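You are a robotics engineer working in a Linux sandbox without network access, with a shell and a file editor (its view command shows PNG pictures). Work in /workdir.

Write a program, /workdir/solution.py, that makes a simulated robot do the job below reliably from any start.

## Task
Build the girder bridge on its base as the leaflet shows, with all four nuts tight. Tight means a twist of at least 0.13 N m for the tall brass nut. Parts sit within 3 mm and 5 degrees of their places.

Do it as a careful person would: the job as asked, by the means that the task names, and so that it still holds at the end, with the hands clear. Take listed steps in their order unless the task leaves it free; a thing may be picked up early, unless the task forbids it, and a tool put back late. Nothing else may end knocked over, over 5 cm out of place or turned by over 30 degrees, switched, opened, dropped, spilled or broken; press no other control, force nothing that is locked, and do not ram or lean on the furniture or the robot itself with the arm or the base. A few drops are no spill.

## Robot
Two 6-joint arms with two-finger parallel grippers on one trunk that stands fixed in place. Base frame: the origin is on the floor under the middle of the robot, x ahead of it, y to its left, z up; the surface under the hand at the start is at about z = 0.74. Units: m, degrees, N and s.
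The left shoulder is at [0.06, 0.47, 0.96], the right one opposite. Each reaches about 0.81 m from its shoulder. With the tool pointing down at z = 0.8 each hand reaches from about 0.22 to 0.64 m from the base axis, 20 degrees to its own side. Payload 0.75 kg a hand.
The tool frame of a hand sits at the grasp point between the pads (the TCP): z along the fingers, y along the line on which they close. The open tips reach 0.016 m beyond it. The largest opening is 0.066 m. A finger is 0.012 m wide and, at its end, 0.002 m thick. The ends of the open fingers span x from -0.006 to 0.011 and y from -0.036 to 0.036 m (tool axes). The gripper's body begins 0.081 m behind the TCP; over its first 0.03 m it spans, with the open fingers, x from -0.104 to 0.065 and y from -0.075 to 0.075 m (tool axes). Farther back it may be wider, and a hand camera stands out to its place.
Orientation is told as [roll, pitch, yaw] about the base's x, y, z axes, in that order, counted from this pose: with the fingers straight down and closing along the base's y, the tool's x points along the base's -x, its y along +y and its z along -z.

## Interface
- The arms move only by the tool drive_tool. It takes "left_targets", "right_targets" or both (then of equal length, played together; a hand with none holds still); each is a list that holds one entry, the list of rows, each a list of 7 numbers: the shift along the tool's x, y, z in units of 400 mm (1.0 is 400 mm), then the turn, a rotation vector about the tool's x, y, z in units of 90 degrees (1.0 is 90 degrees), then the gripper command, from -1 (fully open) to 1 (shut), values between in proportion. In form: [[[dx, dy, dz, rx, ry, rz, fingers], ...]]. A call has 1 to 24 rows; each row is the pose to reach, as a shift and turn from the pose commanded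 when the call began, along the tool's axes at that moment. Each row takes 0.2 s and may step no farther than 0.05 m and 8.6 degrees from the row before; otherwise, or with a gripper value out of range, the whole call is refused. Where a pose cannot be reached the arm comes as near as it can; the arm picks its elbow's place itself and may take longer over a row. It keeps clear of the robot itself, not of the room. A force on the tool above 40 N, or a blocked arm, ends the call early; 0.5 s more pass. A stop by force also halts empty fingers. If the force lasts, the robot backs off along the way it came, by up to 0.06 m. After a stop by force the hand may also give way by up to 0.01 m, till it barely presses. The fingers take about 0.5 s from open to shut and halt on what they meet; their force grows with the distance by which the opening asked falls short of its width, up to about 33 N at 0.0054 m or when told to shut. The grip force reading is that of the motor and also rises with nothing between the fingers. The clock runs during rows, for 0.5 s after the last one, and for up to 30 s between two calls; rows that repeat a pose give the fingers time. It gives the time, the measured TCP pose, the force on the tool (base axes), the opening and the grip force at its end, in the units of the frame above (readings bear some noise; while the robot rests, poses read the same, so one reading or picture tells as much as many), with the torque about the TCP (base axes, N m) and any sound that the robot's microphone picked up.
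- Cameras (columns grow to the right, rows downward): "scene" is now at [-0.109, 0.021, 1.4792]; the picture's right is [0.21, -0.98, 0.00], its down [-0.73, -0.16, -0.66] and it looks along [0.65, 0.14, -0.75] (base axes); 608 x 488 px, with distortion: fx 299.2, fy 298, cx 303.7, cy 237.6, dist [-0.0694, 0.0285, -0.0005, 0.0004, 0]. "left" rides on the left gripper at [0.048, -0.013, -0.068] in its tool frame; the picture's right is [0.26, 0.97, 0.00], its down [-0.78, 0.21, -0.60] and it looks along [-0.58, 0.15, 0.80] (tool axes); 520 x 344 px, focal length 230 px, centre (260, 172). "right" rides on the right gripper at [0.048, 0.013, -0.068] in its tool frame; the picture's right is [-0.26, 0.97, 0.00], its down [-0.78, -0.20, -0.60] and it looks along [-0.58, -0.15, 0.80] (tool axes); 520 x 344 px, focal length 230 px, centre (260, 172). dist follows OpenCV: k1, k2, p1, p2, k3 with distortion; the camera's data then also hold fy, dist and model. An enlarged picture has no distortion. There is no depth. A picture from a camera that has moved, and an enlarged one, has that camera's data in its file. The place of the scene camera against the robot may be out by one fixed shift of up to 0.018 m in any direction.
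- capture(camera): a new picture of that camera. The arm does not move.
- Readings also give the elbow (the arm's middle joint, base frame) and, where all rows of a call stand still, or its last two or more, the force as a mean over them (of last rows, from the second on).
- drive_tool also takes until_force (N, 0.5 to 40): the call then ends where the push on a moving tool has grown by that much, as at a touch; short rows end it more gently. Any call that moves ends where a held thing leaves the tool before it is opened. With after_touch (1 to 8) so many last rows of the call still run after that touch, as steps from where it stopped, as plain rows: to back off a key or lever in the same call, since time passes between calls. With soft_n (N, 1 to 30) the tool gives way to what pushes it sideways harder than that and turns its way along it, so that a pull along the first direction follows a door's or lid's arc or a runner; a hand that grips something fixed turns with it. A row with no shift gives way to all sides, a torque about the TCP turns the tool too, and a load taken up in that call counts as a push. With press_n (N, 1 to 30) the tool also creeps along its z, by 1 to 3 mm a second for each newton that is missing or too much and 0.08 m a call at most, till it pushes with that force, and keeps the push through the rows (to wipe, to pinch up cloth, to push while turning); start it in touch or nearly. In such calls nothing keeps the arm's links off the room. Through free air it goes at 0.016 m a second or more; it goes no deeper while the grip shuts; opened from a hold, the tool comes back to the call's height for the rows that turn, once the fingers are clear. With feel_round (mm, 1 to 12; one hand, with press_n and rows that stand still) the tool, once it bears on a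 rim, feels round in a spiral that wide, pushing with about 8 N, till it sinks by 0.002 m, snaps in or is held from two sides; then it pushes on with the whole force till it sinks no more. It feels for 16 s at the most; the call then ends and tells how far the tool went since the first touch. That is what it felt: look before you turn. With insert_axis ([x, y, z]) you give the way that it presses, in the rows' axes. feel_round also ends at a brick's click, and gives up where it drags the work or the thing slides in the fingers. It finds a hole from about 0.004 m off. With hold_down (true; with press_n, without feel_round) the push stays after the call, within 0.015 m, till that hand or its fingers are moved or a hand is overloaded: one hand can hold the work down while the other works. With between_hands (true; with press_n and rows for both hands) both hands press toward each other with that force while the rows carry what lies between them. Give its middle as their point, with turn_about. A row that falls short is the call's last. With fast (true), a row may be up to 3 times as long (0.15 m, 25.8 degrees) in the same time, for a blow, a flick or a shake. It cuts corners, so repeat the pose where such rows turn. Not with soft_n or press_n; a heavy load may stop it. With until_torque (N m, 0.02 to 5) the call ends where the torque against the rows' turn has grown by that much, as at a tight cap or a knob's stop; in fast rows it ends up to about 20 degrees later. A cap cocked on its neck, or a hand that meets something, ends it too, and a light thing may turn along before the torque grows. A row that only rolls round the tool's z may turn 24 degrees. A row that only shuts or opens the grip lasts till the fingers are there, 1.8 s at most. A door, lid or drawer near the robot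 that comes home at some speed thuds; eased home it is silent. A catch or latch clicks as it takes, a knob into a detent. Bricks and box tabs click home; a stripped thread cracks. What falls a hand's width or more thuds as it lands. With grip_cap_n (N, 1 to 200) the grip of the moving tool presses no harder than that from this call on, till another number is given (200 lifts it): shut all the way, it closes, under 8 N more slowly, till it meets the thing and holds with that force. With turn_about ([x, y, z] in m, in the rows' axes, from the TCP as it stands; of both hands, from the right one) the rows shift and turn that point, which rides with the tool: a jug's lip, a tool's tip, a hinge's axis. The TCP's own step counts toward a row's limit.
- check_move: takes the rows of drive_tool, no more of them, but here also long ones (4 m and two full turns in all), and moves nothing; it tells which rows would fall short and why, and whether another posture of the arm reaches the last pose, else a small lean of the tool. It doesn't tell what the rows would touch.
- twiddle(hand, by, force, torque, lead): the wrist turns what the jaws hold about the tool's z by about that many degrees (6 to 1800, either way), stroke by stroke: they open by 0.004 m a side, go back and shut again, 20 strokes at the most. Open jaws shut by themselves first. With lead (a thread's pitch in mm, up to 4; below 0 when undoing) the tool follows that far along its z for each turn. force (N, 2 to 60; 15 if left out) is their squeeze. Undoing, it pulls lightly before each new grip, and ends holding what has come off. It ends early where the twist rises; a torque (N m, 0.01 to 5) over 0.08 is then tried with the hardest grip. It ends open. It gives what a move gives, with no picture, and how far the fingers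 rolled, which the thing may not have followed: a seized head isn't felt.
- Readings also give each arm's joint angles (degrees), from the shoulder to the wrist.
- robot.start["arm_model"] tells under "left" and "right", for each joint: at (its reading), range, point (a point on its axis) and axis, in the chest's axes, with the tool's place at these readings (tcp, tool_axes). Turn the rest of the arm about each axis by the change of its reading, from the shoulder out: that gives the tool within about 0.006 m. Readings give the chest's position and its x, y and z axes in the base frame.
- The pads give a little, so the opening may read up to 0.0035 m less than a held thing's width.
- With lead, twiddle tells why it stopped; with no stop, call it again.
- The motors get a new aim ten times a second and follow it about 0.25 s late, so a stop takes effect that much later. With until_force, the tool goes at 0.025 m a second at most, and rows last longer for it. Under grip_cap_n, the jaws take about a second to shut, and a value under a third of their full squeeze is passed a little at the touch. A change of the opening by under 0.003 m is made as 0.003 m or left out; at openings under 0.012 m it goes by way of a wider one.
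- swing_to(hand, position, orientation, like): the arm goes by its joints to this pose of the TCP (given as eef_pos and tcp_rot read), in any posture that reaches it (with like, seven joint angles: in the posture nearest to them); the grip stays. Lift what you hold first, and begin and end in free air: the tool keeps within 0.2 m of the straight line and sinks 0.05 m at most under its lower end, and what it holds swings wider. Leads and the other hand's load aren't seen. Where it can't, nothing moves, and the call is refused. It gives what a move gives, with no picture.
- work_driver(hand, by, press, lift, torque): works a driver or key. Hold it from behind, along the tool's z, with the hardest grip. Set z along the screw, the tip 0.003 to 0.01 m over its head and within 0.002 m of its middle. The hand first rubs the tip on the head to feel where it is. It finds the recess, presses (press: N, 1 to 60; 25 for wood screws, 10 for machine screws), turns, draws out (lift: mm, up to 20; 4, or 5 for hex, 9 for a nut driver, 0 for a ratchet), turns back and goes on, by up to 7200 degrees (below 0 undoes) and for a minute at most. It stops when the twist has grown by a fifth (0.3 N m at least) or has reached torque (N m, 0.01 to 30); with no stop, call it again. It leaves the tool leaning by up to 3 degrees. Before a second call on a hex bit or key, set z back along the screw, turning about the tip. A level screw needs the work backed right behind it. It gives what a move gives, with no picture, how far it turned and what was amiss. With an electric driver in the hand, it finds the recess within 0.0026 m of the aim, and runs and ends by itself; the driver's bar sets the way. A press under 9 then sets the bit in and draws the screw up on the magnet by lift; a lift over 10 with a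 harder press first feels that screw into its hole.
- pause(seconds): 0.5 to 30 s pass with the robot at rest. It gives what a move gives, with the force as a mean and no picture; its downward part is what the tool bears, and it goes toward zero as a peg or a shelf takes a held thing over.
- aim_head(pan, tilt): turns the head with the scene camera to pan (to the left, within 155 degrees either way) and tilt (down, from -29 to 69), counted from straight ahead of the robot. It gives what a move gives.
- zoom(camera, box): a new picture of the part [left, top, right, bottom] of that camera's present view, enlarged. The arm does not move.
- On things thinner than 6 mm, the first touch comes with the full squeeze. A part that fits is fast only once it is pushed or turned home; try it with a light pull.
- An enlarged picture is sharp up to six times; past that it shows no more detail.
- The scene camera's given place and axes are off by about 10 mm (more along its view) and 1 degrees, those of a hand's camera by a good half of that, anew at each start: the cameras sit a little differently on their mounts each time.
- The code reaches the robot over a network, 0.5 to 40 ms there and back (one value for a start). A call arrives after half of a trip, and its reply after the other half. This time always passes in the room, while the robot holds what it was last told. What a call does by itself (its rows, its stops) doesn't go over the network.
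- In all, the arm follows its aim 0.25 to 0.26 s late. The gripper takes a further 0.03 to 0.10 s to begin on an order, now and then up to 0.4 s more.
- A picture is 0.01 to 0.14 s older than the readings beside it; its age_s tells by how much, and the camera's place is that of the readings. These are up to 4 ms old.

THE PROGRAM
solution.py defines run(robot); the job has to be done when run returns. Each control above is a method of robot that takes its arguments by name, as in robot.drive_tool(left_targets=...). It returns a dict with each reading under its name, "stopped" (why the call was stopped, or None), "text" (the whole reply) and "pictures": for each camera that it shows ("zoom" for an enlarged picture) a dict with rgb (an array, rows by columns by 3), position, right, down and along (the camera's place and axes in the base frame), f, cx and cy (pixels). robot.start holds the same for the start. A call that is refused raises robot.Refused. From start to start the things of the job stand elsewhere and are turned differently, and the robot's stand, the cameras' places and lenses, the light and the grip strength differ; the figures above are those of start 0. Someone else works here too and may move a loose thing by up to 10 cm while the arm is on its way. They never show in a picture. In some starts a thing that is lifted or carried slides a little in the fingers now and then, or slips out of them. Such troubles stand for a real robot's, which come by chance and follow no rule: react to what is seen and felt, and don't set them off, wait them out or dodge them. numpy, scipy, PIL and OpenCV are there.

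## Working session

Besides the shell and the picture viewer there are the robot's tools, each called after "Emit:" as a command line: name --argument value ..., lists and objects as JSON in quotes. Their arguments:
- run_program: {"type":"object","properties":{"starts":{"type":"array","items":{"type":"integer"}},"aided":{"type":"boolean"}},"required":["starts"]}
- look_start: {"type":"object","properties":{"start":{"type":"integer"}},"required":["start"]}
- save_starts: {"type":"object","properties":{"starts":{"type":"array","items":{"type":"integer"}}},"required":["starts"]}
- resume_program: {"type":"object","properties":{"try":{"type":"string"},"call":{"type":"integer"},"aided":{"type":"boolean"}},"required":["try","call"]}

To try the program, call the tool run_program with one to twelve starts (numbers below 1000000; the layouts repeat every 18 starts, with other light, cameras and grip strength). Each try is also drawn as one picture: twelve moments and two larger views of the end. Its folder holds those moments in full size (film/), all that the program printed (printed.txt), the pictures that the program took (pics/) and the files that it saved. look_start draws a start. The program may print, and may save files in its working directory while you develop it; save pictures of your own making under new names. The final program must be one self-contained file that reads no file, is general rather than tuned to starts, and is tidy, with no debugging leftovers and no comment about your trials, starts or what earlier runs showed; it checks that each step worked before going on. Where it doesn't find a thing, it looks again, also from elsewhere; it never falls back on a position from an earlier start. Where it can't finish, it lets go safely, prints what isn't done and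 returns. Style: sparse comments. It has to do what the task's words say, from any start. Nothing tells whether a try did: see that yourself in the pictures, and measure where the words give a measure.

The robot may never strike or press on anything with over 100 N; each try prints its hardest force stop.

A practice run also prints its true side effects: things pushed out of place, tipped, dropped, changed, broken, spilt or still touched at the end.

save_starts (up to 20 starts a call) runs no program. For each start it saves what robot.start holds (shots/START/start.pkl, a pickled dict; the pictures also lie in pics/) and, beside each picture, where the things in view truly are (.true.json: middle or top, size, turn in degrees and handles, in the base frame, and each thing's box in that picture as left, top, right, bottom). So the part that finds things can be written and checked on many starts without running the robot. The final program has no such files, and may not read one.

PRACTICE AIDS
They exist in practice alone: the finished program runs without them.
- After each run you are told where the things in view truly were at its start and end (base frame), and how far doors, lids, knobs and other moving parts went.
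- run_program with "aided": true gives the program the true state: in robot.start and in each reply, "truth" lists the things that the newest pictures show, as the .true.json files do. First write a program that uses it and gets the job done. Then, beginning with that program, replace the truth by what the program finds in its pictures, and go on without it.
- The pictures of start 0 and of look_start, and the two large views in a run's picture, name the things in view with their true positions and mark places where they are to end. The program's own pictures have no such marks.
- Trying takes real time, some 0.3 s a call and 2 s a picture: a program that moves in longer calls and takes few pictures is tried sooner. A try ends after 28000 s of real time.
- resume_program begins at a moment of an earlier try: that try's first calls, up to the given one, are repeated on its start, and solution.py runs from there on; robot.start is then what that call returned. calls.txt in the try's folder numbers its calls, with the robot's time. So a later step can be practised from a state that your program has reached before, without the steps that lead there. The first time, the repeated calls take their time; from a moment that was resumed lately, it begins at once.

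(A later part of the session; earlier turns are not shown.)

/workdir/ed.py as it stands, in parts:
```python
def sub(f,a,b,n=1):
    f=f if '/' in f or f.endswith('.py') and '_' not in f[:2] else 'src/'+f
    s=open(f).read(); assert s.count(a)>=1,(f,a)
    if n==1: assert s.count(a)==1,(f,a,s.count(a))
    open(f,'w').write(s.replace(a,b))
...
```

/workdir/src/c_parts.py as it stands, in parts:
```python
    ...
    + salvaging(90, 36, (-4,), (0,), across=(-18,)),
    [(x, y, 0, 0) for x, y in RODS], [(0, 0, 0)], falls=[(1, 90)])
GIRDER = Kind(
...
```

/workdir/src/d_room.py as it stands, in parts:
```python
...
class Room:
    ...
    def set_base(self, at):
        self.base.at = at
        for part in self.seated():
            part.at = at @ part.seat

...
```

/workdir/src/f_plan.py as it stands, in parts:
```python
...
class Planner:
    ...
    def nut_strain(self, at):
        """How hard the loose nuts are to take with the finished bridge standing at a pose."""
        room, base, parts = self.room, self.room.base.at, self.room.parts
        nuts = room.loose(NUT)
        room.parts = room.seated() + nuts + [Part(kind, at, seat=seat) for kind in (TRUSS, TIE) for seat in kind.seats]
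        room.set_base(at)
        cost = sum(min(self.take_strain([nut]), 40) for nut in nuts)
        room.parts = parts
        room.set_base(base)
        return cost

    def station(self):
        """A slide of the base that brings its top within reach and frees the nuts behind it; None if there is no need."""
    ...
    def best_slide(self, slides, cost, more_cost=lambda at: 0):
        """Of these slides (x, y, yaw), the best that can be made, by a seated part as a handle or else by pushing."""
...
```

```bash
cd /workdir && cat src/g_hands.py
```

```text
# ---------------------------------------------------------------- taking a part, and putting it where it goes

PADS = pose(p=PAD)
HAND_SIGMA = sigma(1.3, 0.25)
# where to look for a part in the fingers: its pivot (degrees) and its slide along the tool's x and z (mm)
SLIPS = [(0, 0, 0)] + [(pivot, x, z) for pivot in (0, -12, 12, -25, 25, -40, 40) for x, z in ((0, 0), (0, 5), (-4, 0), (4, 0)) if pivot == 0 or x == 0]
SWIVELS = pose(Rot.from_rotvec(np.array(list(product(range(-54, 55, 6), range(-78, 79, 6), range(-54, 55, 6)))) * DEG).as_matrix())


def holes_miss(kind, at, goal):
    """How far a part's holes are, sideways, from where the goal has them; how far above; and the part's tilt."""
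    d = apply(inv(goal) @ at, kind.holes) - kind.holes
    return np.linalg.norm(d[:, :2], axis=1).max(), d[:, 2].max(), np.arccos(min(goal[:3, 2] @ at[:3, 2], 1))


def surroundings(kind, at, margin):
    return apply(at, box(*zip(kind.shape.low - margin, kind.shape.high + margin)))


class Hands:
    def __init__(self, room, scene):
        self.room, self.scene = room, scene

    def built(self, but=None):
        """The base and its seated parts, as bodies to fit."""
        bodies = {part: (part.kind.shape, ['base', part.seat]) for part in self.room.seated() if part is not but}
        return {self.room.base: (BASE.shape, ['base']), **bodies}

    def locate(self, arm, part, search=(10, 7, 5, 3, 2, 1)):
        """Measures a loose part from the hand; if it is perched on something, from the head too."""
        kind, middle = part.kind, pose(p=part.middle())
        points, posture = surroundings(kind, part.at, (search[0] + 3) * MM), inv(middle) @ part.at
        pic = arm.look(points)
        views = [(pic, [pic.cam])] + ([(self.scene.look(points), [self.scene.cam])] if part.perched else [])
        twist = 0.01 if kind.round and part.at[2, 2] > 0.9 else 10
        spread = sigma(5, (6, 6, twist)) if part.perched else sigma((10, 10, 1.2), (0.2, 0.2, twist))
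        fits = [fit(views, {part: (kind.shape, ['part', posture])}, arm.screens() + self.room.screens([part]),
                    {'part': middle @ flat(0, 0, 0, turn * DEG)}, {'part': spread}, search) for turn in ((0, -20, 20) if kind is NUT and search[0] > 5 else (0,))]
        poses, _, seen, _ = max(fits, key=lambda f: f.merit)
        log('locate', kind.name, seen[part], offset(inv(middle) @ poses['part']))  #DEV
        if seen[part] < 0.6:
            self.room.forget(part)
            raise Trouble(f'the {kind.name} is not where it was')
        part.at = (poses['part'] if part.perched else flat(*poses['part'][:3, 3], heading(poses['part']))) @ posture

    def grasp(self, move):
        """Shuts the fingers on the part; False if it stands so differently that the grip has to be chosen anew."""
        arm, part, kind = move.arm, move.part, move.part.kind
        grip, width = kind.grips[move.grip], kind.widths[move.grip]
        part.at = planned = move.pick.at
        if part.seat is not None:
            part.seat = inv(self.room.base.at) @ planned
        skin = apply(planned, kind.shape.skin)
        top = skin[np.linalg.norm((skin - apply(planned @ grip, PAD))[:, :2], axis=1) < 0.05, 2].max()
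        rise = top + 8 * MM - place(gripper(move.pick.opening), planned @ grip)[:, 2].min()
        slope = way_out(planned @ grip)
        aslant = rise * np.linalg.norm(slope[:2]) > 2 * MM
        above = pose(p=(rise + 8 * MM) * slope) if aslant else up(rise)
        arm.travel(arm.joints(up(0.012) @ above @ part.at @ grip), move.pick.opening)
        arm.bias = LAG
        for attempt in range(7):
            arm.stroke(above @ part.at @ grip)
            if part.seat is None:
                self.locate(arm, part, (10, 7, 5, 3, 2, 1) if attempt == 0 else (5, 3, 2, 1))
            elif attempt % 3 == 0:
                self.sight(arm, kind, part.at)
            change = offset(inv(planned) @ part.at)
            if np.linalg.norm(change[:3]) > 0.012 or np.linalg.norm(change[3:]) > 8 * DEG:
                return False
            miss = offset(inv(above @ part.at @ grip @ PADS) @ arm.tool() @ PADS)
            aside = np.linalg.norm((apply(arm.tool(), PAD) - apply(above @ part.at @ grip, PAD))[:2])
            log(' align', aside * 1e3, miss, arm.q[2] / DEG)  #DEV
            if aside < (1.2 + 0.25 * attempt) * MM and np.linalg.norm(miss[3:]) < 2 * DEG:
                break
            arm.learn(attempt)
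        else:
            raise Trouble(f'the {arm.name} hand does not settle over the {kind.name}')
        if aslant:
            arm.slant(part.at @ grip, slope, 4 * MM)
        arm.sink((part.at @ grip)[2, 3], 4 * MM, 3 * MM)
        miss = offset(inv(part.at @ grip @ PADS) @ arm.tool() @ PADS)
        log(' down', aslant, miss, (arm.tool() - part.at @ grip)[:3, 3] * 1e3)  #DEV
        if arm.tool()[2, 3] - (part.at @ grip)[2, 3] > 3.5 * MM:
            raise Trouble(f'the fingers do not get down round the {kind.name}')
        found = arm.set_fingers(0)
        log(' width', found * 1e3, width * 1e3, arm.reply[arm.name + '_grasp_force'])  #DEV
        if not -4.5 * MM < found - width < 3 * MM:
            arm.set_fingers(move.pick.opening)
            raise Trouble(f'the fingers shut on {found * 1000:.0f} mm, which is no {kind.name}')
        slide = inv(grip @ PADS) @ inv(part.at) @ arm.tool() @ PADS
        arm.grip = inv(grip @ PADS @ pose(spin(1, offset(slide)[4]), slide[:3, 3] * (1, 0, 1)) @ inv(PADS))
        return True

    def lift(self, arm, part):
        arm.held, arm.span = part, arm.width()
        part.seat = part.near = None
        part.hidden = part.perched = part.snug = False
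        arm.shift(0.025, 4 * MM)
        self.inspect(arm)

    def views(self, arm, kind, at, more=None):
        """A part from the head and from the hand, whose pose may be off by a little ('hand')."""
        arm.trim()
        points = surroundings(kind, at, 10 * MM)
        pictures = [self.scene.look(points if more is None else np.vstack([points, more])), arm.look(points)] + ([] if more is None else [arm.look()])
        return [(pic, [arm.tool(), 'hand', arm.mount] if n else [self.scene.cam]) for n, pic in enumerate(pictures)]

    def sight(self, arm, kind, at):
        """Measures where the base stands, and the hand against it; gives the views and the doubt about the hand."""
        room, bodies = self.room, self.built()
        views = self.views(arm, kind, at, surroundings(BASE, room.base.at, 5 * MM))
        best = (-1, None, None)
        for search in ((4, 3, 2, 1, 0.6), (10, 7, 5, 3, 2, 1, 0.6), (25, 18, 12, 8, 6, 4, 3, 2, 1, 0.6)):
            poses, spread, seen, _ = fit(views, bodies, arm.screens() + room.screens(bodies), {'base': room.base.at, 'hand': np.eye(4)},
                                      {'base': sigma((search[0], search[0], 0.01), (0.01, 0.01, search[0] / 3)), 'hand': HAND_SIGMA}, search)
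            if seen[None] > best[0] + 0.05:
                best = seen[None], poses, spread['hand']
            if best[0] > 0.65:
                break
        share, poses, doubt = best
        log(' base', search[0], share, offset(inv(room.base.at) @ poses['base']), 'hand', offset(poses['hand']))  #DEV
        if share < 0.45:
            raise Trouble('the base is not where it was')
        room.set_base(poses['base'])
        arm.trim(poses['hand'])
        return [views[0], (views[1][0], [arm.tool(), 'hand', arm.mount])], doubt + np.diag(sigma(0.2, 0.05) ** 2)

    def swivels(self, arm, views):
        """The turns about the pads with which the held part covers most of its colour."""
        kind, skin = arm.held.kind, arm.held.kind.shape.skin
        P = apply(arm.tool() @ PADS @ SWIVELS @ inv(PADS) @ arm.grip, skin[::len(skin) // 120 + 1])
        cover = sum(sample(cv2.blur(pic.likeness(kind.colour), (9, 9)), pic.project(apply(inv(chain({'hand': np.eye(4)}, links)), P))).mean(1)
                    for pic, links in views)
        return SWIVELS[np.argsort(-cover)[:16]]

    def inspect(self, arm, with_base=False):
        """Measures how the part sits in the fingers."""
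        part, kind = arm.held, arm.held.kind
        views, doubt = self.sight(arm, kind, part.at) if with_base else (self.views(arm, kind, part.at), HAND_SIGMA)
        bodies = {part: (kind.shape, [arm.tool(), 'hand', PADS, 'slip', inv(PADS) @ arm.grip])}
        screens = arm.screens() + self.room.screens([part])

        def attempt(slip, swivel, search):
            return fit(views, bodies, screens, {'slip': slip, 'hand': np.eye(4)}, {'slip': sigma((3, 0.6, 3), swivel), 'hand': doubt}, search)

        fits = []
        for pivot, x, z in SLIPS:
            fits.append(attempt(pose(spin(1, pivot * DEG), (x * MM, 0, z * MM)), (1.5, 8, 2), (5, 3, 2, 1, 0.6) if fits else (3, 2, 1.5, 1, 0.6)))
            if fits[0].share[part] > 0.8 and np.linalg.norm(offset(fits[0].poses['slip']) / sigma(3, 5)) < 1:
                break
        best = max(fits, key=lambda f: f.merit + (f is fits[0]) * (6 + 0.08 * abs(f.merit)))
        if best.share[part] < 0.65 and kind.shape.radius > 0.04:
            swivelled = [attempt(slip, 8, (10, 7, 5, 3, 2, 1, 0.6)) for slip in self.swivels(arm, views)]
            best = max([best] + [f for f in swivelled if f.share[part] > best.share[part] + 0.15], key=lambda f: f.merit)
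        poses, share = best.poses, best.share[part]
        log(' inspect', len(fits) - 1, share, best.merit, offset(poses['slip']), 'hand', offset(poses['hand']), arm.width() * 1e3)  #DEV
        if share < 0.5 and best.merit < 0:
            raise Trouble(f'the {kind.name} is not to be seen in the fingers')
        arm.move_stand(poses['hand'])
        arm.grip = PADS @ poses['slip'] @ inv(PADS) @ arm.grip
        if kind.round:  # a turn about its own axis cannot be seen
            arm.grip = arm.grip @ flat(0, 0, 0, np.arctan2(-arm.grip[1, 0], arm.grip[1, 1]))
        part.at = arm.tool() @ arm.grip

    def release(self, arm, opening, rise):
        arm.held = None
        arm.set_fingers(opening)
        arm.shift(rise, 6 * MM)

    def set_down(self, move, blindly=False):
        arm, part, goal = move.arm, move.part, move.put.at
        skin = part.kind.shape.skin
        arm.travel(arm.joints(up(0.022) @ goal @ inv(arm.grip)))
        arm.bias = LAG
        for attempt in range(4):
            arm.stroke(up(0.01) @ goal @ inv(arm.grip))
            if not blindly:
                self.inspect(arm)
            if np.abs(apply(part.at - goal, skin)[:, :2]).max() < 4 * MM and (part.at @ inv(goal))[2, 2] > np.cos(1.5 * DEG):
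                break
            arm.learn(attempt)
        pads = apply(inv(arm.grip), PAD)
        touch = arm.tool()[2, 3] - apply(part.at, skin)[:, 2].min() + apply(goal, skin)[:, 2].min()
        level = arm.tool()[2, 3] - apply(part.at - goal, pads)[2]
        arm.sink(min(touch - 0.5 * MM, level + 2 * MM), 3 * MM)
        left = arm.tool()[2, 3] - touch
        log(' set down', left * 1e3, offset(inv(goal) @ part.at))  #DEV
        if left > 5 * MM and not blindly:
            raise Trouble(f'the {part.kind.name} does not get down to the table')
        rests = flat(*(part.at - goal)[:2, 3], 0) @ goal
        self.release(arm, move.put.opening, 0.03)
        part.at = rests
        self.locate(arm, part)

    def line_up(self, arm, seat, height):
        """Hovers with the held part's holes exactly over their pins; gives the holes' height."""
        kind, base = arm.held.kind, self.room.base
        for attempt in range(12):
            arm.stroke(up(height) @ base.at @ seat @ inv(arm.grip))
            for looked in (False, True):
                if looked:
                    self.inspect(arm, True)
                aside, above, tilt = holes_miss(kind, arm.tool() @ arm.grip, base.at @ seat)
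                good = aside < (0.9 + 0.1 * attempt) * MM and tilt < (0.9 + 0.1 * attempt) * DEG and abs(above - height) < 4 * MM
                log(' over', looked, aside * 1e3, (above - height) * 1e3, tilt / DEG, (apply(inv(base.at @ seat) @ arm.tool() @ arm.grip, kind.holes) - kind.holes)[:, :2].ravel() * 1e3, np.round(arm.bias / DEG, 1).tolist(), arm.q[2] / DEG)  #DEV
                if not good and attempt % 4 < 3:
                    break
            if good:
                return above
            arm.learn(attempt)
        raise Trouble(f'the {arm.name} hand does not settle over the pins')

    def approach(self, move):
        """Brings the held part over its seat; gives the seat, turned as the part is, and how far above it the pins' tips are."""
        arm, base = move.arm, self.room.base
        seat, depth = inv(move.base) @ move.put.at, entry(move.part.kind, move.seat)
        arm.travel(arm.joints(up(depth + HOVER + 0.012) @ base.at @ seat @ inv(arm.grip)))
        arm.drive([arm.aim])
        self.inspect(arm, True)
        arm.bias = LAG
        return seat, depth

    def seat(self, move):
        """Threads the held part on its pins, lowers it and lets go."""
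        arm, part, kind = move.arm, move.part, move.part.kind
        seat, depth = self.approach(move)
        for _ in range(5):
            above = self.line_up(arm, seat, depth + HOVER)
            goals = sorted({max(depth - 0.011, move.put.drop), move.put.drop}, reverse=True)
            for goal in goals:
                height = arm.tool()[2, 3] - above + goal
                for radius in (3.5 * MM, 2.5 * MM):
                    left = arm.sink(height, 7 * MM, 2 * MM if above > depth else 4 * MM)
                    log(' sink', left * 1e3, (arm.tool()[2, 3] - arm.target[2, 3]) * 1e3, arm.reply[arm.name + '_ft_force'])  #DEV
                    if left < 3 * MM:
                        break
                    arm.stir(radius, (len(kind.holes) - 1) * DEG)
                self.inspect(arm, True)
                aside, above, tilt = holes_miss(kind, part.at, self.room.base.at @ seat)
                log(' in', aside * 1e3, (above - depth) * 1e3, above * 1e3, tilt / DEG)  #DEV
                if aside > 5.5 * MM or above > depth - 5 * MM or tilt > 5 * DEG:
                    break
            else:
                self.release(arm, move.put.opening, 0.03)
                part.at = self.room.base.at @ move.seat
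                return self.check(arm, part, move.seat)
            arm.shift(arm.tool()[2, 3] - arm.target[2, 3] + depth + HOVER + 0.005 - above, 4 * MM)
        raise Trouble(f'the {kind.name} does not go over its pins')

    def check(self, arm, part, seat):
        """Measures a part that should be in a seat, or a nut on its rod; if it is not, it counts as loose."""
        room, kind = self.room, part.kind
        second_look, expected = part.near is not None, inv(room.base.at) @ part.at
        part.seat = part.near = None
        views, doubt = self.sight(arm, kind, part.at)
        spread = sigma((1, 1, 1.5), (2, 2, 15)) if kind is NUT else sigma((1.5, 1.5, 5), (3, 3, 0.01 if kind.round else 2))
        fits = [fit(views, {part: (kind.shape, [room.base.at, 'part'])}, arm.screens() + room.screens([part]),
                    {'part': expected @ flat(0, 0, 0, turn * DEG), 'hand': np.eye(4)}, {'part': spread, 'hand': doubt}, (6, 4, 3, 2, 1, 0.6))
                for turn in ((0, -20, 20) if kind is NUT else (0,))]
        poses, _, seen, _ = max(fits, key=lambda f: f.merit)
        log(' check', seen[part], offset(inv(seat) @ poses['part']))  #DEV
        if seen[part] < 0.55:
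            room.forget(part)
            raise Trouble(f'the {kind.name} is not to be seen in its place')
        aside, above, tilt = holes_miss(kind, poses['part'], seat)
        part.at = room.base.at @ poses['part']
        limits = (2.5 * MM, 11 * MM, 6 * DEG) if kind is NUT else (4 * MM, 3.2 * MM, 3.5 * DEG)
        part.hidden = part.perched = np.any(np.greater((aside, above, tilt), limits)) or above < -5 * MM
        if part.perched:
            part.near = None if second_look else seat
            raise Trouble(f'the {kind.name} does not sit right')
        part.seat = flat(*seat[:2, 3], poses['part'][2, 3], heading(poses['part'])) if kind is NUT else seat
        part.at = room.base.at @ part.seat

    def drag(self, move):
        """Slides the base to a new place by a seated part."""
        arm, part = move.arm, move.part
        if self.grasp(move):
            origin = arm.tool()
            self.slide(arm, origin, move.put.at @ inv(move.pick.at) @ origin)
            self.release(arm, move.pick.opening, 0.03)
            self.check(arm, part, part.seat)

    def slide(self, arm, origin, goal):
        """Takes the base along with the tool, which has hold of it at `origin`."""
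        arm.haul(goal)
        at = arm.tool() @ inv(origin) @ self.room.base.at
        self.room.set_base(flat(*at[:2, 3], TABLE, heading(at)))

    def push(self, arm, touch, goal):
        """Pushes the base to a new place with the open fingertips; `touch` is the tool's pose on the base."""
        base = self.room.base
        back = flat(*-0.012 * touch[:2, 2] / np.linalg.norm(touch[:2, 2]), 0) @ touch
        arm.travel(arm.joints(up(0.025) @ base.at @ back), OPEN)
        arm.drive([arm.aim])
        self.sight(arm, BASE, base.at)
        arm.bias = LAG
        for attempt in range(5):
            arm.stroke(up(0.006) @ base.at @ back)
            if np.linalg.norm((arm.tool() - arm.target)[:3, 3]) < 2.5 * MM:
                break
            arm.learn(attempt)
        arm.sink((base.at @ back)[2, 3], 3 * MM)
        self.slide(arm, base.at @ touch, goal @ touch)
        arm.glide(up(0.01) @ base.at @ back)
        arm.shift(0.02, 5 * MM)
        self.sight(arm, BASE, base.at)

    def wound_back(self, arm, at, grip):
        """The one of a nut's six like poses from which the wrist has the longest stroke."""
        q = arm.joints(at @ NUT.turns @ grip)
        return at @ NUT.turns[np.where(np.abs(q[:, 5]) < 154 * DEG, arm.room_to_roll(q), 0).argmax()]

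    def start_nut(self, move):
        """Sets the held nut on its rod and gives it its first turn."""
        arm, nut = move.arm, move.part
        move.put.at = self.wound_back(arm, move.put.at, inv(arm.grip))
        seat, depth = self.approach(move)
        for _ in range(5):
            above = self.line_up(arm, seat, depth + HOVER)
            arm.sink(arm.tool()[2, 3] - above + depth - 6 * MM, 3 * MM)
            self.inspect(arm, True)
            aside, above, tilt = holes_miss(NUT, nut.at, self.room.base.at @ seat)
            log(' in', aside * 1e3, (above - depth) * 1e3, above * 1e3, tilt / DEG)  #DEV
            if aside < 2.2 * MM and above < depth - 1.2 * MM and tilt < 4 * DEG:
                nut.seat, arm.held = seat @ up(above), None
                return self.twist(arm, nut)
            arm.shift(arm.tool()[2, 3] - arm.target[2, 3] + depth + HOVER + 0.005 - above, 4 * MM)
        raise Trouble('the nut does not sit on its rod')

    def turn_nut(self, arm, nut):
        grip = TIGHTENING if nut.snug else TURNING
        hold = Hold(0, self.wound_back(arm, nut.at, NUT.grips[grip]), 0.021, 0)
        if self.grasp(Move(arm, nut, grip, hold, hold)):
            self.twist(arm, nut)

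    def twist(self, arm, nut):
        """One stroke of the wrist, till the torque rises over its friction: by a little or, on a snug nut, till it prises the fingers apart."""
        before, width, rises, height, snug = arm.q[5], arm.width(), [0.0], nut.seat[2, 3] - NUT.seats[0][2, 3], nut.snug
        enough, stroke = (0.24, 70 * DEG) if snug else (0.1, np.inf)
        while arm.room_to_roll(arm.aim) > 2 * DEG and abs(arm.q[5] - before) < stroke:
            torque = arm.roll(min((5 if snug or max(rises[-2:]) > 0.065 else 18) * DEG, arm.room_to_roll(arm.aim)))
            if height > 3 * MM or not arm.idle_torques:
                arm.idle_torques.append(torque)
            rises.append(torque - np.median(arm.idle_torques))
            nut.snug = np.mean(rises[-2:]) > enough or abs(arm.width() - width) > 0.65 * MM
            if nut.snug:
                break
        turned = abs(arm.q[5] - before)
        log(' twist', height * 1e3, turned / DEG, snug, np.median(arm.idle_torques), (arm.width() - width) * 1e3, np.round(np.array(rises[-9:]) * 100).astype(int))  #DEV
        seat = nut.seat @ flat(0, 0, -min(turned / (2 * np.pi) * THREAD, max(height, 0)), -turned)
        arm.relax()
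        self.release(arm, 0.019, 0.02)
        nut.at = self.room.base.at @ seat
        self.check(arm, nut, flat(*seat[:2, 3], NUT.seats[0][2, 3]))
        nut.tight = snug and nut.snug and max(rises) > 0.18 and nut.seat[2, 3] < NUT.seats[0][2, 3] + 2.5 * MM

    def let_go(self, arm):
        """Frees fingers that are shut on nothing, or on something that stays where it is."""
        if arm.opening == 0 and not arm.held:
            arm.relax()
            self.release(arm, arm.width() + 8 * MM, 0.02)
```

```bash
cd /workdir && python - <<'E'
from ed import *
sub('src/f_plan.py', """        room.set_base(base)
        return self.best_slide(slides, np.where((np.array(cost) < most) & slides.any(1), cost, np.inf))
""", """        room.set_base(base)
        cost = np.array(cost)
        return self.best_slide(slides, np.where(cost < min(most, cost[~slides.any(1)][0] - 3), cost, np.inf))
""")
sub('src/c_parts.py', "[(0, 0, 0)], falls=[(1, 90)])", "[(0, 0, 0)], falls=[(1, 90), (0, 90)])")
E
./build.sh; sed -n 150,296p src/d_room.py; python t47.py 2_50 2_57
```

```text
        part = Part(kind, best.poses['part'], seat, perched=True)
        aside = np.linalg.norm((inv(self.base.at @ seat) @ part.at)[:2, 3])
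        if best.share[0] > 0.7 + 0.15 * self.refuted(part) and aside < max(4 * MM, 0.08 * kind.shape.radius):
            self.parts.append(part)

    def find_parts(self, pic, cam, kind, count, fallen=False):
        """Adds up to `count` loose parts of a kind that the picture shows and the room does not list yet."""
        tried, found = {}, []
        while len(found) < count:
            known = self.covered(pic, cam)
            mask = np.uint8(pic.likeness(kind.colour) > 0.5) & (1 - cv2.dilate(known, np.ones((3, 3))))
            _, _, stats, middles = cv2.connectedComponentsWithStats(cv2.morphologyEx(mask, cv2.MORPH_CLOSE, np.ones((3, 3))))
            blobs = {tuple(stat): middle for stat, middle in zip(stats[1:], middles[1:]) if stat[4] >= 20}
            for stat in blobs.keys() - tried.keys():
                offers = [self.try_blob(pic, cam, kind, rest, blobs[stat], stat[4], known) for rest in kind.rests[:None if fallen else 1]]
                most = max(1, *(merit for _, _, merit in offers))
                tried[stat] = max(offers, key=lambda offer: offer[0] + offer[2] / most)[:2]
            score, part = max((tried[stat] for stat in blobs), key=lambda offer: offer[0], default=(0, None))
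            if score < 1.25:
                break
            log(' found', kind.name, score, part.at[:3, 3] * 1e3, part.at[2, 2]) if fallen else 0  #DEV
            part.vague = fallen
            found.append(part)
            self.parts.append(part)
            tried = {stat: offer for stat, offer in tried.items() if offer[0] < 0.5}
        return found

    def try_blob(self, pic, cam, kind, rest, middle, area, known):
        """How well a patch of colour passes for a part that rests in this way; that part; and its count of edges."""
        shape, upright = kind.shape, rest[2, 2] > 0.9
        x, y, _ = pic.ground(cam, middle, TABLE + apply(rest, shape.middle)[2])
        if np.hypot(*(self.base.at[:2, 3] - (x, y))) > 0.62 or not np.all((AREA[0] < (x, y)) & ((x, y) < AREA[1])):
            return 0, None, 0
        step = 2 * np.pi if kind.round and upright else min(15 * DEG, 5 * MM / shape.radius)
        guesses = flat(x, y, self.support((x, y)), np.arange(0, 2 * np.pi / (len(kind.turns) if upright else 1), step))
        if not 0.2 < area / max((paint(pic, cam, [(shape, guesses[0] @ rest)])[0] == kind.colour).sum(), 1) < 4:
            return 0, None, 0
        score, at = match(pic, cam, [(shape, rest)], guesses, known, 0.006 + 0.4 * shape.radius)
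        if score < 0.35:
            return 0, None, 0
        poses, _, seen, merit = fit([(pic, [cam])], {0: (shape, ['part', rest])}, self.screens(), {'part': at}, {'part': ON_TABLE}, (5, 3, 2, 1.5))
        x, y, _ = poses['part'][:3, 3]
        part = Part(kind, flat(x, y, self.support((x, y)), heading(poses['part'])) @ rest)
        core = apply(part.at, kind.blocks[0, :3] + np.outer((-0.8, 0, 0.8), kind.blocks[0, 3:6] * (1, 0, 0)))
        if self.gap(np.c_[core, np.zeros(3)], clutter=False) < MM:
            return 0, None, 0
        return score + seen[0] - 0.12 * (1 - rest[2, 2]) - 0.3 * self.refuted(part), part, merit

    def note_decoys(self, pic, cam):
        """Marks where other things have the parts' colours."""
        self.decoys = {kind.name: cv2.dilate(np.uint8(self.evidence(pic, cam, kind) > 0.35), np.ones((9, 9))) > 0 for kind in KIT}

    def find_trace(self, pic, cam, kind):
        """Adds a part, at a rough guess, where a new patch of its colour shows."""
        mask = cv2.morphologyEx(np.uint8((self.evidence(pic, cam, kind) > 0.5) & ~self.decoys[kind.name]), cv2.MORPH_OPEN, np.ones((3, 3)))
        _, _, stats, middles = cv2.connectedComponentsWithStats(cv2.morphologyEx(mask, cv2.MORPH_CLOSE, np.ones((15, 15))))
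        for k in 1 + np.argsort(-stats[1:, 4])[:3]:
            spot = pic.ground(cam, middles[k], TABLE + 0.05)
            spot = spot if self.support(spot) > TABLE else pic.ground(cam, middles[k], TABLE + 0.02)
            part = Part(kind, pose(p=spot - kind.shape.middle), perched=True, vague=True)
            if stats[k, 4] > 2000 * kind.shape.radius and np.all((AREA[0] < spot[:2]) & (spot[:2] < AREA[1])) and not self.refuted(part):
                log(' trace', kind.name, spot * 1e3, stats[k, 4])  #DEV
                return self.parts.append(part)

    def find_anyhow(self, pictures, guess):
        """The part that pictures from several sides show near a guessed one, however it lies; or None."""
        kind, shape = guess.kind, guess.kind.shape
        half, cell = shape.radius + 0.05, (shape.radius + 0.05) / 55
        origin = np.r_[guess.middle()[:2] - half, TABLE - 2 * MM]
        grid = np.float32(origin + cell * np.moveaxis(np.indices((110, 110, int((0.12 + shape.radius / 2) / cell))), 0, -1)).reshape(110 * 110, -1, 3)
        votes = sum(cv2.remap(np.float32(self.evidence(pic, pic.cam, kind)), np.float32(pic.project(apply(np.float32(inv(pic.cam)), grid))), None,
                              cv2.INTER_LINEAR) for pic in pictures).reshape(110, 110, -1) / len(pictures)
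        seeds, middle = [], pose(p=shape.middle)
        for at in fill(shape, votes, origin, cell):
            if len(seeds) < 4 and all(abs(at[:3, 0] @ T[:3, 0]) < 0.97 or np.linalg.norm(apply(at - T, shape.middle)) > 0.012 for T in seeds):
                seeds.append(at)
        rolls = middle @ pose(spin(0, np.arange(0, 360, 45 * len(kind.ends) ** 2) * DEG)) @ inv(middle)
        views = [(pic, [pic.cam, str(n)]) for n, pic in enumerate(pictures)]

        def refit(at, search):
            return fit(views, {0: (shape, ['part', inv(middle)])}, self.screens(), {'part': at, **{links[1]: np.eye(4) for _, links in views}},
                       {'part': sigma(8, 20), **{links[1]: sigma(0.7, 0.1) for _, links in views}}, search)

        fits = [refit(at @ middle, (7, 5, 4, 3, 2)) for at in [guess.at] + [at @ roll for at in seeds for roll in rolls]]
        best = max((refit(f.poses['part'], (4, 3, 2, 1, 0.6)) for f in sorted(fits, key=lambda f: -f.merit)[:5]), key=lambda f: f.merit)
        log(' anyhow', kind.name, best.share[0], best.merit, np.sort([int(f.merit) for f in fits])[::-1][:8], best.poses['part'][:3, 3] * 1e3, np.round(best.poses['part'][2, :3], 2).tolist())  #DEV
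        return self.settled(kind, best.poses['part'] @ inv(middle)) if best.share[0] > 0.6 else None

    def settled(self, kind, at):
        """A part at this pose, laid level if it rests on the table or the base."""
        ways = (at @ np.array(kind.ends)[:, None] @ kind.turns).reshape(-1, 4, 4)
        for rest in kind.rests:
            ground = ways @ inv(rest)
            level = flat(*ground[:, :2, 3].T, self.support(apply(at, kind.shape.middle)), heading(ground)) @ rest
            off = np.linalg.norm(apply(level - ways, kind.shape.skin), axis=2).max(1)
            if off.min() < 3 * MM:
                return Part(kind, level[off.argmin()])
        return Part(kind, ways[ways[:, 2, 2].argmax()], perched=True)

    def refine(self, pic, cam):
        """Corrects the scene camera by all that stands upright on the table."""
        things = dict(enumerate([self.base] + self.loose()))
        free = {n: sigma((20, 20, 0.01), (0.01, 0.01, 5)) for n in map(str, things)}
        poses = {str(n): thing.at for n, thing in things.items()}
        bodies = {n: (thing.kind.shape, [str(n)]) for n, thing in things.items()}
        poses = fit([(pic, ['camera'])], bodies, [], dict(poses, camera=cam), dict(free, camera=sigma((6, 6, 15), 1)), (2, 2, 2)).poses
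        for n, thing in things.items():
            thing.at = poses[str(n)]
        return poses['camera']

    def map_clutter(self, pic, cam):
        """Bounds, by their silhouettes, the things on the table that are no part of the job."""
        light = np.log(cv2.GaussianBlur(pic.rgb.mean(2), (0, 0), 1.0) + 15)
        rough = np.hypot(cv2.Sobel(light, -1, 1, 0), cv2.Sobel(light, -1, 0, 1)) / 8 * pic.f / 1000
        covered = self.covered(pic, cam)
        known, around = (cv2.dilate(covered, np.ones((n, n))) > 0 for n in (15, 41))
        light -= np.median(light[around & ~known])
        busy = np.uint8((rough > 0.04) | (cv2.blur(pic.sat, (3, 3)) > 0.2) | (light < -0.6))
        count, regions = cv2.connectedComponents(1 - cv2.dilate(busy, np.ones((3, 3))), connectivity=4)
        border = np.bincount(regions[around], minlength=count)
        plain = (border > 100) & (np.abs(np.bincount(regions[around], light[around], count)) < 0.2 * border)
        table = plain[regions] & (regions > 0)
        for thing in self.parts:
            outline = pic.project(apply(inv(cam) @ thing.at, thing.kind.shape.corners))
            known |= cv2.fillConvexPoly(np.zeros_like(busy), cv2.convexHull(np.int32(outline)), 1) > 0
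        foreign = cv2.morphologyEx(np.uint8(~table & ~known), cv2.MORPH_OPEN, np.ones((7, 7)))
        X, Y = np.meshgrid(*[np.arange(a, b, CELL) for a, b in AREA.T], indexing='ij')

        def seen(mask, height, back=0):
            uv = pic.project(apply(inv(cam), np.dstack([X + back * CELL, Y, np.full_like(X, TABLE + height)])))
            return cv2.remap(np.uint8(mask), np.float32(uv), None, cv2.INTER_NEAREST, borderMode=cv2.BORDER_REPLICATE) > 0

        top = cv2.fillConvexPoly(np.zeros(X.shape, np.uint8), cv2.convexHull(cv2.findNonZero(np.uint8(seen(table, 0)))), 1) > 0
        # only the leaflets behind the base are tall, and they lean back; past the table's end, the wall would pass for one
        tall = (X > self.base.at[0, 3] + 0.09) & (Y > self.base.at[1, 3] - 0.3)
        columns, solid = top, np.zeros(X.shape + LAYERS.shape, bool)
        for k, height in enumerate(LAYERS):
            back = int(max(height - 0.02, 0) * 0.47 / CELL)
            columns = columns & seen(foreign, height, back) & (tall | (height < 0.05))
            solid[back:, :, k] = columns[:len(X) - back]
        solid[..., 0] = solid[..., 1]
        self.clutter = np.float32(ndimage.distance_transform_edt(~solid, sampling=(CELL, CELL, LAYERS[1])))
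        self.floor = np.float32(ndimage.distance_transform_edt(top & ~seen(foreign, 0), sampling=CELL))
        if self.safe is None:  # whatever lies between things that stand on the table is table
            self.safe = ConvexHull(np.vstack([apply(thing.at, thing.kind.shape.corners * (0.9, 1, 1))[:, :2] for thing in self.things()])).equations


2_50 pier [745.9 328.4 751. ] axis [-0.68, -0.73, 0.0] [2, 0]
   pier l lean 0 pad [ 0. -4. 18.] c 23.0=0.4+0.4 drop 0 [ [424.  275.6 751. ] 0.0 3.2 23s
   pier l lean 38 pad [-1.2  0.  28.7] c 3.3=0.6+0.6 drop  [430. 240. 740.] 1.0 1.1 1s
```

```bash
cd /workdir && sed -n 1,300p src/e_arm.py
```

```text
# ---------------------------------------------------------------- one arm: calibration, moves, looks

OPEN = 0.066
# joint offsets, the arm's stand and the camera's mount
ERROR_SIGMA = np.r_[np.array([0.7, 0.7, 1.2, 3, 2, 2]) * DEG, sigma((20, 20, 10), (0.8, 0.8, 1.5)), sigma((5, 5, 8), 1)]
SHOULDER, WRIST = np.eye(6)[[1, 5]]
# what the soft joints need on top of a posture: on the way, at the end of a stroke down, and further for going up again
SAG, LAG, REVERSE = np.array([(0, -1.1, -0.7, 0, 0, 0), (0.18, -0.5, -0.15, 0, -0.15, -0.16), (0, -1.2, -0.8, 0, 0.4, 0)]) * DEG


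def trunk_gap(q):
    """How far the hand keeps from the ledge at the front of the robot's trunk."""
    x, _, z, radius = np.moveaxis(place(HAND_CORNERS, forward(q, 1)), -1, 0)
    return (np.hypot(np.maximum(x - 0.15, 0), np.maximum(z - 0.92, 0)) - radius).min(-1)


def strain(q, least_elbow=30):
    """How awkward a posture is; infinite where the arm cannot hold it well."""
    q = np.nan_to_num(q / DEG, nan=999)
    possible = np.array(np.all((q > (-120, -70, least_elbow, -160, 12, -163)) & (q < (120, 68, 165, 160, 120, 163)), -1))
    possible[possible] = trunk_gap(q[possible] * DEG) > 0.018
    cost = np.square(np.maximum(42 - q[..., 2], 0) / 9) + np.square(np.maximum(32 - q[..., 4], 0) / 14)
    cost += np.square(q[..., 3] / 110) + np.square(q[..., 5] / 200)
    return np.where(possible, cost, np.inf)


def enlarge(robot, camera, P, closest):
    """The part of a camera's view that holds these points, which are given in its own axes."""
    whole = robot.start['pictures'][camera]
    size = np.array(whole['rgb'].shape[1::-1], float)
    uv = (whole['f'] * P[:, :2] / np.maximum(P[:, 2:], 0.01) + (whole['cx'], whole['cy'])).clip(0, size)
    half = size / 2 * np.clip((np.ptp(uv, axis=0) / size).max() * 1.15, 1 / closest, 0.9)
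    middle = ((uv.min(0) + uv.max(0)) / 2).clip(half, size - half)
    return robot.zoom(camera=camera, box=[*map(float, middle - half), *map(float, middle + half)])['pictures']['zoom']


class Scene:
    """The camera on the head; `cam` is its true pose."""

    def __init__(self, robot):
        self.robot, self.cam, self.grey = robot, None, None

    def panorama(self):
        """The whole work area, pieced together from enlargements."""
        whole = self.robot.start['pictures']['scene']
        view, size = Picture(whole), np.array(whole['rgb'].shape[1::-1])
        uv = view.project(apply(inv(view.told), box((0.21, 0.86), (-0.66, 0.62), (TABLE + 0.02,))))
        low, high = np.maximum(uv.min(0), 0), np.minimum(uv.max(0), size)
        tile = size * whole['f'] / 1200
        corners = product(*[np.linspace(a, b - t, int(np.ceil((b - a) / (0.92 * t)))) for a, b, t in zip(low, high, tile)])
        pic = Picture(stitch([self.robot.zoom(camera='scene', box=[*map(float, c), *map(float, c + tile)])['pictures']['zoom'] for c in corners]))
        self.grey = pic.grey
        return pic

    def look(self, points):
        pic = Picture(enlarge(self.robot, 'scene', apply(inv(self.cam), points), 6), self.grey)
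        pic.cam = self.cam
        return pic


class Arm:
    def __init__(self, robot, room, name):
        self.robot, self.room, self.name = robot, room, name
        self.side = 1 if name == 'left' else -1
        self.reply, self.opening, self.held, self.grip = robot.start, OPEN, None, None
        self.told_mount = inv(self.told_tool()) @ Picture(robot.start['pictures'][name]).told
        self.q = self.aim = inverse(self.told_tool(), self.side)
        self.adrift, self.parked, self.calibrated = True, False, False
        self.bias, self.target, self.slack, self.span, self.idle_torques = LAG, np.eye(4), 0, 0, []
        self.set_error(np.zeros(18))

    def set_error(self, error):
        S = pose(p=shoulder(self.side))
        self.error, self.stand, self.mount = error, S @ nudge(error[6:12]) @ inv(S), self.told_mount @ nudge(error[12:])

    def move_stand(self, hand):
        """Corrects the calibration for the present place by a small pose of the tool."""
        change = self.tool() @ hand @ inv(self.tool())
        self.stand, self.target = change @ self.stand, change @ self.target

    def trim(self, hand=np.eye(4)):
        """The same, but counted from the calibration as it was made."""
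        before = self.stand
        self.set_error(self.error)
        self.target = self.stand @ inv(before) @ self.target
        self.move_stand(hand)

    def told_tool(self):
        return pose(Rot.from_euler('xyz', self.reply[self.name + '_tcp_rot'], degrees=True).as_matrix() @ DOWN, self.reply[self.name + '_eef_pos'])

    def tool(self, q=None):
        """Where the tool truly is at these readings."""
        return self.stand @ forward((self.q if q is None else q) + self.error[:6], self.side)

    def joints(self, T):
        return inverse(inv(self.stand) @ T, self.side) - self.error[:6]

    def width(self):
        return self.reply[self.name + '_grip_width']

    def balls(self, T):
        local = gripper(self.width() if self.held else self.opening)
        if self.held:
            skin = apply(self.grip, self.held.kind.shape.skin)
            local = np.vstack([local, np.c_[skin, np.zeros(len(skin))]])
        return place(local, T)

    def gap(self, T):
        balls = self.balls(T)
        return np.minimum(self.room.gap(balls, [self.held]), (balls[..., 2] - balls[..., 3]).min(-1) - TABLE)

    def note(self, reply):
        self.reply, self.parked = reply, False
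        self.q = inverse(self.told_tool(), self.side)
        if self.held:
            self.held.at = self.tool() @ self.grip
            if self.opening == 0 and (self.width() < self.span - 3 * MM or 'left the tool' in (reply['stopped'] or '')):
                lost, self.held, self.aim, self.adrift = self.held, None, self.q, True
                self.room.forget(lost)
                raise Trouble(f'the {lost.kind.name} has slipped out of the fingers')

    def drive(self, rows, opening=None):
        """Runs through rows of joint angles."""
        self.opening = self.opening if opening is None else float(np.clip(opening, 0, OPEN))
        if not np.all(np.isfinite(rows)):
            raise Trouble('a pose is out of reach')
        for _ in range(2):
            way = np.array([self.aim, *rows])
            rows = [q for a, b, n in zip(way, way[1:], self.steps(way, 0.047)) for q in np.linspace(a, b, int(0.95 * n) + 2)[1:]]
        for k in range(0, len(rows), 24):
            moves = offset(inv(forward(self.aim, self.side)) @ forward(np.array(rows[k:k + 24]), self.side))
            moves = np.c_[moves[:, :3] / 0.4, moves[:, 3:] / (90 * DEG), np.full(len(moves), 1 - 2 * self.opening / OPEN)]
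            self.note(self.robot.drive_tool(**{self.name + '_targets': [moves.tolist()]}))
            if self.reply['stopped'] or 'out of reach' in self.reply['text']:
                self.aim, self.adrift = self.q, True
                raise Trouble(f'the {self.name} arm was stopped: {self.reply["stopped"] or "out of reach"}')
            self.aim = rows[k:k + 24][-1]

    def steps(self, q, step):
        """How many rows it takes from each posture to the next."""
        T = forward(q, self.side)
        d = offset(inv(T[:-1]) @ T[1:])
        return np.max([np.linalg.norm(d[:, :3], axis=1) / step, np.linalg.norm(d[:, 3:], axis=1) / (7.5 * DEG), np.abs(np.diff(q, axis=0)).max(1) / (10 * DEG)], 0)

    def rows(self, waypoints, step=0.04):
        """Rows from waypoint to waypoint that ease in and out."""
        waypoints = np.array(waypoints)
        q = np.vstack([waypoints[:1]] + [np.linspace(a, b, 13)[1:] for a, b in zip(waypoints, waypoints[1:])])
        length = np.r_[0, np.cumsum(1e-6 + self.steps(q, step))]
        pace = np.ones(int(length[-1]) + 2)
        pace[[0, -1]] = 0.5
        marks = np.cumsum(pace) / pace.sum() * length[-1]
        return list(np.stack([np.interp(marks, length, column) for column in q.T], 1))

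    def climb(self, q, count):
        """Postures 2 cm apart, straight up from q; near full reach, by the shoulder alone."""
        path = [q]
        for _ in range(count):
            higher = self.joints(up(0.02) @ self.tool(path[-1]))
            if not (np.isfinite(strain(higher, min(q[2] / DEG - 4, 30))) and np.abs(higher - path[-1]).max() < 20 * DEG):
                higher = path[-1] - [0, 0.02 / np.linalg.norm((self.tool(path[-1])[:3, 3] - shoulder(self.side))[:2]), 0, 0, 0, 0]
            path.append(higher)
        return path

    def hazard(self, way):
        """How closely a way of postures passes by things: 0 with room to spare, over 80 where it touches."""
        T = self.tool(way)
        counts = np.linalg.norm(np.diff(T[:, :3, 3], axis=0), axis=1) / 0.014 + np.abs(np.diff(way, axis=0)).max(1, initial=0) / (12 * DEG)
        q = np.vstack([way[:1]] + [np.linspace(a, b, int(n) + 2)[1:] for a, b, n in zip(way, way[1:], counts)])
        balls = self.balls(self.tool(q))
        things = np.minimum(self.room.gap(balls, [self.held], 0.04, clutter=False), (balls[..., 2] - balls[..., 3]).min(-1) - TABLE)
        gaps = np.r_[things, self.room.clutter_gap(balls).min(-1), trunk_gap(q) - 0.005]
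        return np.power(np.maximum(0.018 - gaps, 0) / 0.006, 4).sum() + np.square((0.04 - things[2:-2]) / 0.015).sum()

    def route(self, goal):
        """The shortest way that clears everything: postures up, across (drawing back from the leaflet if need be), and down."""
        rise, fall = np.array(self.climb(self.q, 16)), np.array(self.climb(goal, 16))
        heights = [self.tool(path)[:, 2, 3] for path in (rise, fall)]
        levels = np.arange(min(heights[0][0], heights[1][0], TABLE + 0.33), TABLE + 0.34, 0.02)
        best = (np.inf, (rise, np.array([rise[-1], fall[-1]]), fall[::-1]))
        for level, back in sorted(product(levels, (0, 0.05, 0.11)), key=lambda option: option[0] + 0.8 * option[1]):
            i, j = (min(np.searchsorted(h, level - 0.005), 16) for h in heights)
            across = np.array([rise[i], fall[j]])
            if back:
                T = self.tool(across)
                T[:, 0, 3] = np.minimum(T[:, 0, 3], T[:, 0, 3].max() - back)
                across = np.array([rise[i], *self.joints(T), fall[j]])
                if not np.all(np.isfinite(strain(across[1:3], 12))) or np.abs(across[[0, 3]] - across[1:3]).max() > 50 * DEG:
                    continue
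            hazard = self.hazard(across)
            cost = hazard + 40 * (level + back)
            if cost < best[0]:
                best = cost, (rise[:i + 1], across, fall[j::-1])
            if hazard < 0.2:
                break
        log(' route', best[0] - 40 * level, len(best[1][0]), len(best[1][1]), len(best[1][2])) if hazard >= 0.2 else 0  #DEV
        return best[1]

    def travel(self, goal, opening=None):
        if not np.all(np.isfinite(goal)):
            raise Trouble('a pose is out of reach')
        self.opening = self.opening if opening is None else min(opening, OPEN)
        self.trim()
        rise, across, fall = (way + SAG for way in self.route(goal))
        rows = self.rows(rise, 0.03) + [rise[-1]] if len(rise) > 1 else []
        if self.adrift:
            self.drive(rows)
            self.sync(rise[-1])
            rows = []
        for leg in zip(across, across[1:]):
            rows += self.rows(leg) if np.abs(leg[1] - leg[0]).max() > 0.01 * DEG else [leg[1]]
        self.drive(rows + ([fall[0]] * 2 + self.rows(fall, 0.025) if len(fall) > 1 else []))

    def sync(self, q):
        """Commands a pose outright, so that it is known again what the rows count from."""
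        T = forward(q, self.side)
        self.note(self.robot.swing_to(hand=self.name, position=T[:3, 3].tolist(), like=self.reply[self.name + '_joint angles'],
                                      orientation=Rot.from_matrix(T[:3, :3] @ DOWN).as_euler('xyz', degrees=True).tolist()))
        self.aim, self.adrift = q, False

    def park(self):
        if not self.parked:
            q = inverse(pose(DOWN, (0.27, 0.47 * self.side, 1.04)), self.side)
            if self.room.base:
                self.travel(q)
            else:
                self.sync(q)
            self.parked = True

    def stroke(self, target):
        """Comes down to a pose, always in the same way, so that the joints' friction leaves the same error."""
        outward = (target[:3, 3] - shoulder(self.side)) * (1, 1, 0)
        across = np.cross((0, 0, self.side), outward / np.linalg.norm(outward))

        def at(height, aside=0.0, lift=0.0):
            T = pose(spin(2, aside * self.side * 3 * DEG) @ target[:3, :3], target[:3, 3] + aside * 8 * MM * across + (0, 0, height))
            return self.joints(T) - SHOULDER * lift * DEG

        top, aside = next(((h, a) for h, a in ((0.012, 1), (0.012, -1), (0.024, 1), (0.012, 0.5), (0.04, 1), (0.06, 1))
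                           if np.all(np.isfinite(at(h, a))) and self.gap(self.tool(at(h, a, 0.7))) > 4 * MM), (0.012, 0.3))
        way = [at(top, aside, 2.5), at(top, aside / 2, 1.5), at(top, 0, 0.6)] + [at(h) for h in np.arange(top, 0.011, -0.008)]
        way = np.array(way + [at(h * MM) for h in (10, 8, 6, 4, 2, 0)]) + self.bias
        if not np.all(np.isfinite(way)) or np.abs(way - self.aim).max() > 40 * DEG:
            raise Trouble('a pose is out of reach')
        self.drive(self.rows([self.aim, way[0]], 0.03)[1:] + list(way))
        self.target, self.slack = target, max(self.tool()[2, 3] - target[2, 3], 0)

    def learn(self, attempt):
        self.bias = self.bias + max(1 / (1.2 + attempt), 0.3) * (self.joints(self.target) - self.q)

    def shift(self, rise, step=2 * MM, slope=(0, 0, 1)):
        """Goes on from the last stroke, down or up."""
        way = pose(p=np.outer(np.linspace(0, rise, int(abs(rise) / step) + 2)[1:], slope)) @ self.target
        q = self.joints(way)
        q = q[np.isfinite(strain(q, 12))] if rise > 0 else q
        self.drive(list(q + self.bias + REVERSE * (rise > 0)))
        self.target = way[-1]

    def held_up(self):
        return self.tool()[2, 3] - self.target[2, 3] - self.slack

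    def sink(self, height, give, step=2 * MM):
        """Goes on down to a height, unless the tool is held up by more than `give`; tells how far above it ends."""
        while True:
            left = self.tool()[2, 3] - height
            if left < MM or self.held_up() > give:
                return left
            self.shift(-min(left, 0.024, give + 0.012 - self.held_up()), step)

    def slant(self, goal, slope, give):
        """Goes on down a slope to a pose in short steps, each of which makes up for the tool's lag to the side."""
        while True:
            way = (self.tool() - goal)[:3, 3]
            if way[2] < MM or self.held_up() > give:
                return
            step = min(way[2], 4 * MM)
            self.shift(-step, 2.1 * MM, slope + (way - way[2] * slope).clip(-3 * MM, 3 * MM) / step)

    def glide(self, goal, step=3 * MM):
        """Goes on from the last stroke in a straight line, allowing for the joints that turn back."""
        turn, shift = heading(goal @ inv(self.target)), goal[:3, 3] - self.target[:3, 3]
        t = np.linspace(0, 1, int(max(np.linalg.norm(shift) / step, abs(turn) / DEG)) + 2)
        q = self.joints(pose(spin(2, t * turn) @ self.target[:3, :3], self.target[:3, 3] + np.outer(t, shift)))
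        self.drive(list(q[1:] + self.bias + REVERSE * (np.diff(q, axis=0) * REVERSE > 0)))
        self.target = goal

    def haul(self, goal):
        """Glides to a pose against a load, leading the tool by as much as it lags; ends with the strain taken off."""
        start, origin = self.target, self.tool()
        turn, shift = heading(goal @ inv(origin)), goal[:3, 3] - origin[:3, 3]
        lead = np.zeros(3)
        for t in np.r_[np.linspace(0, 1, int(np.linalg.norm(shift) / 0.012) + 2)[1:], 1, 1, 1]:
            self.glide(pose(spin(2, t * turn) @ start[:3, :3], start[:3, 3] + t * shift + lead))
            behind = origin[:3, 3] + t * shift - self.tool()[:3, 3]
            log(' haul', behind * 1e3, lead * 1e3, offset(inv(self.target) @ self.tool())[3:] / DEG, self.reply[self.name + '_ft_force'], self.width() * 1e3)  #DEV
            lead = (lead + np.r_[0.4 * behind[:2], behind[2] - np.clip(behind[2], -MM, MM)]).clip(-0.028, 0.028)
            if t == 1 and np.linalg.norm(behind) < 4 * MM:
                break
        self.relax()
```

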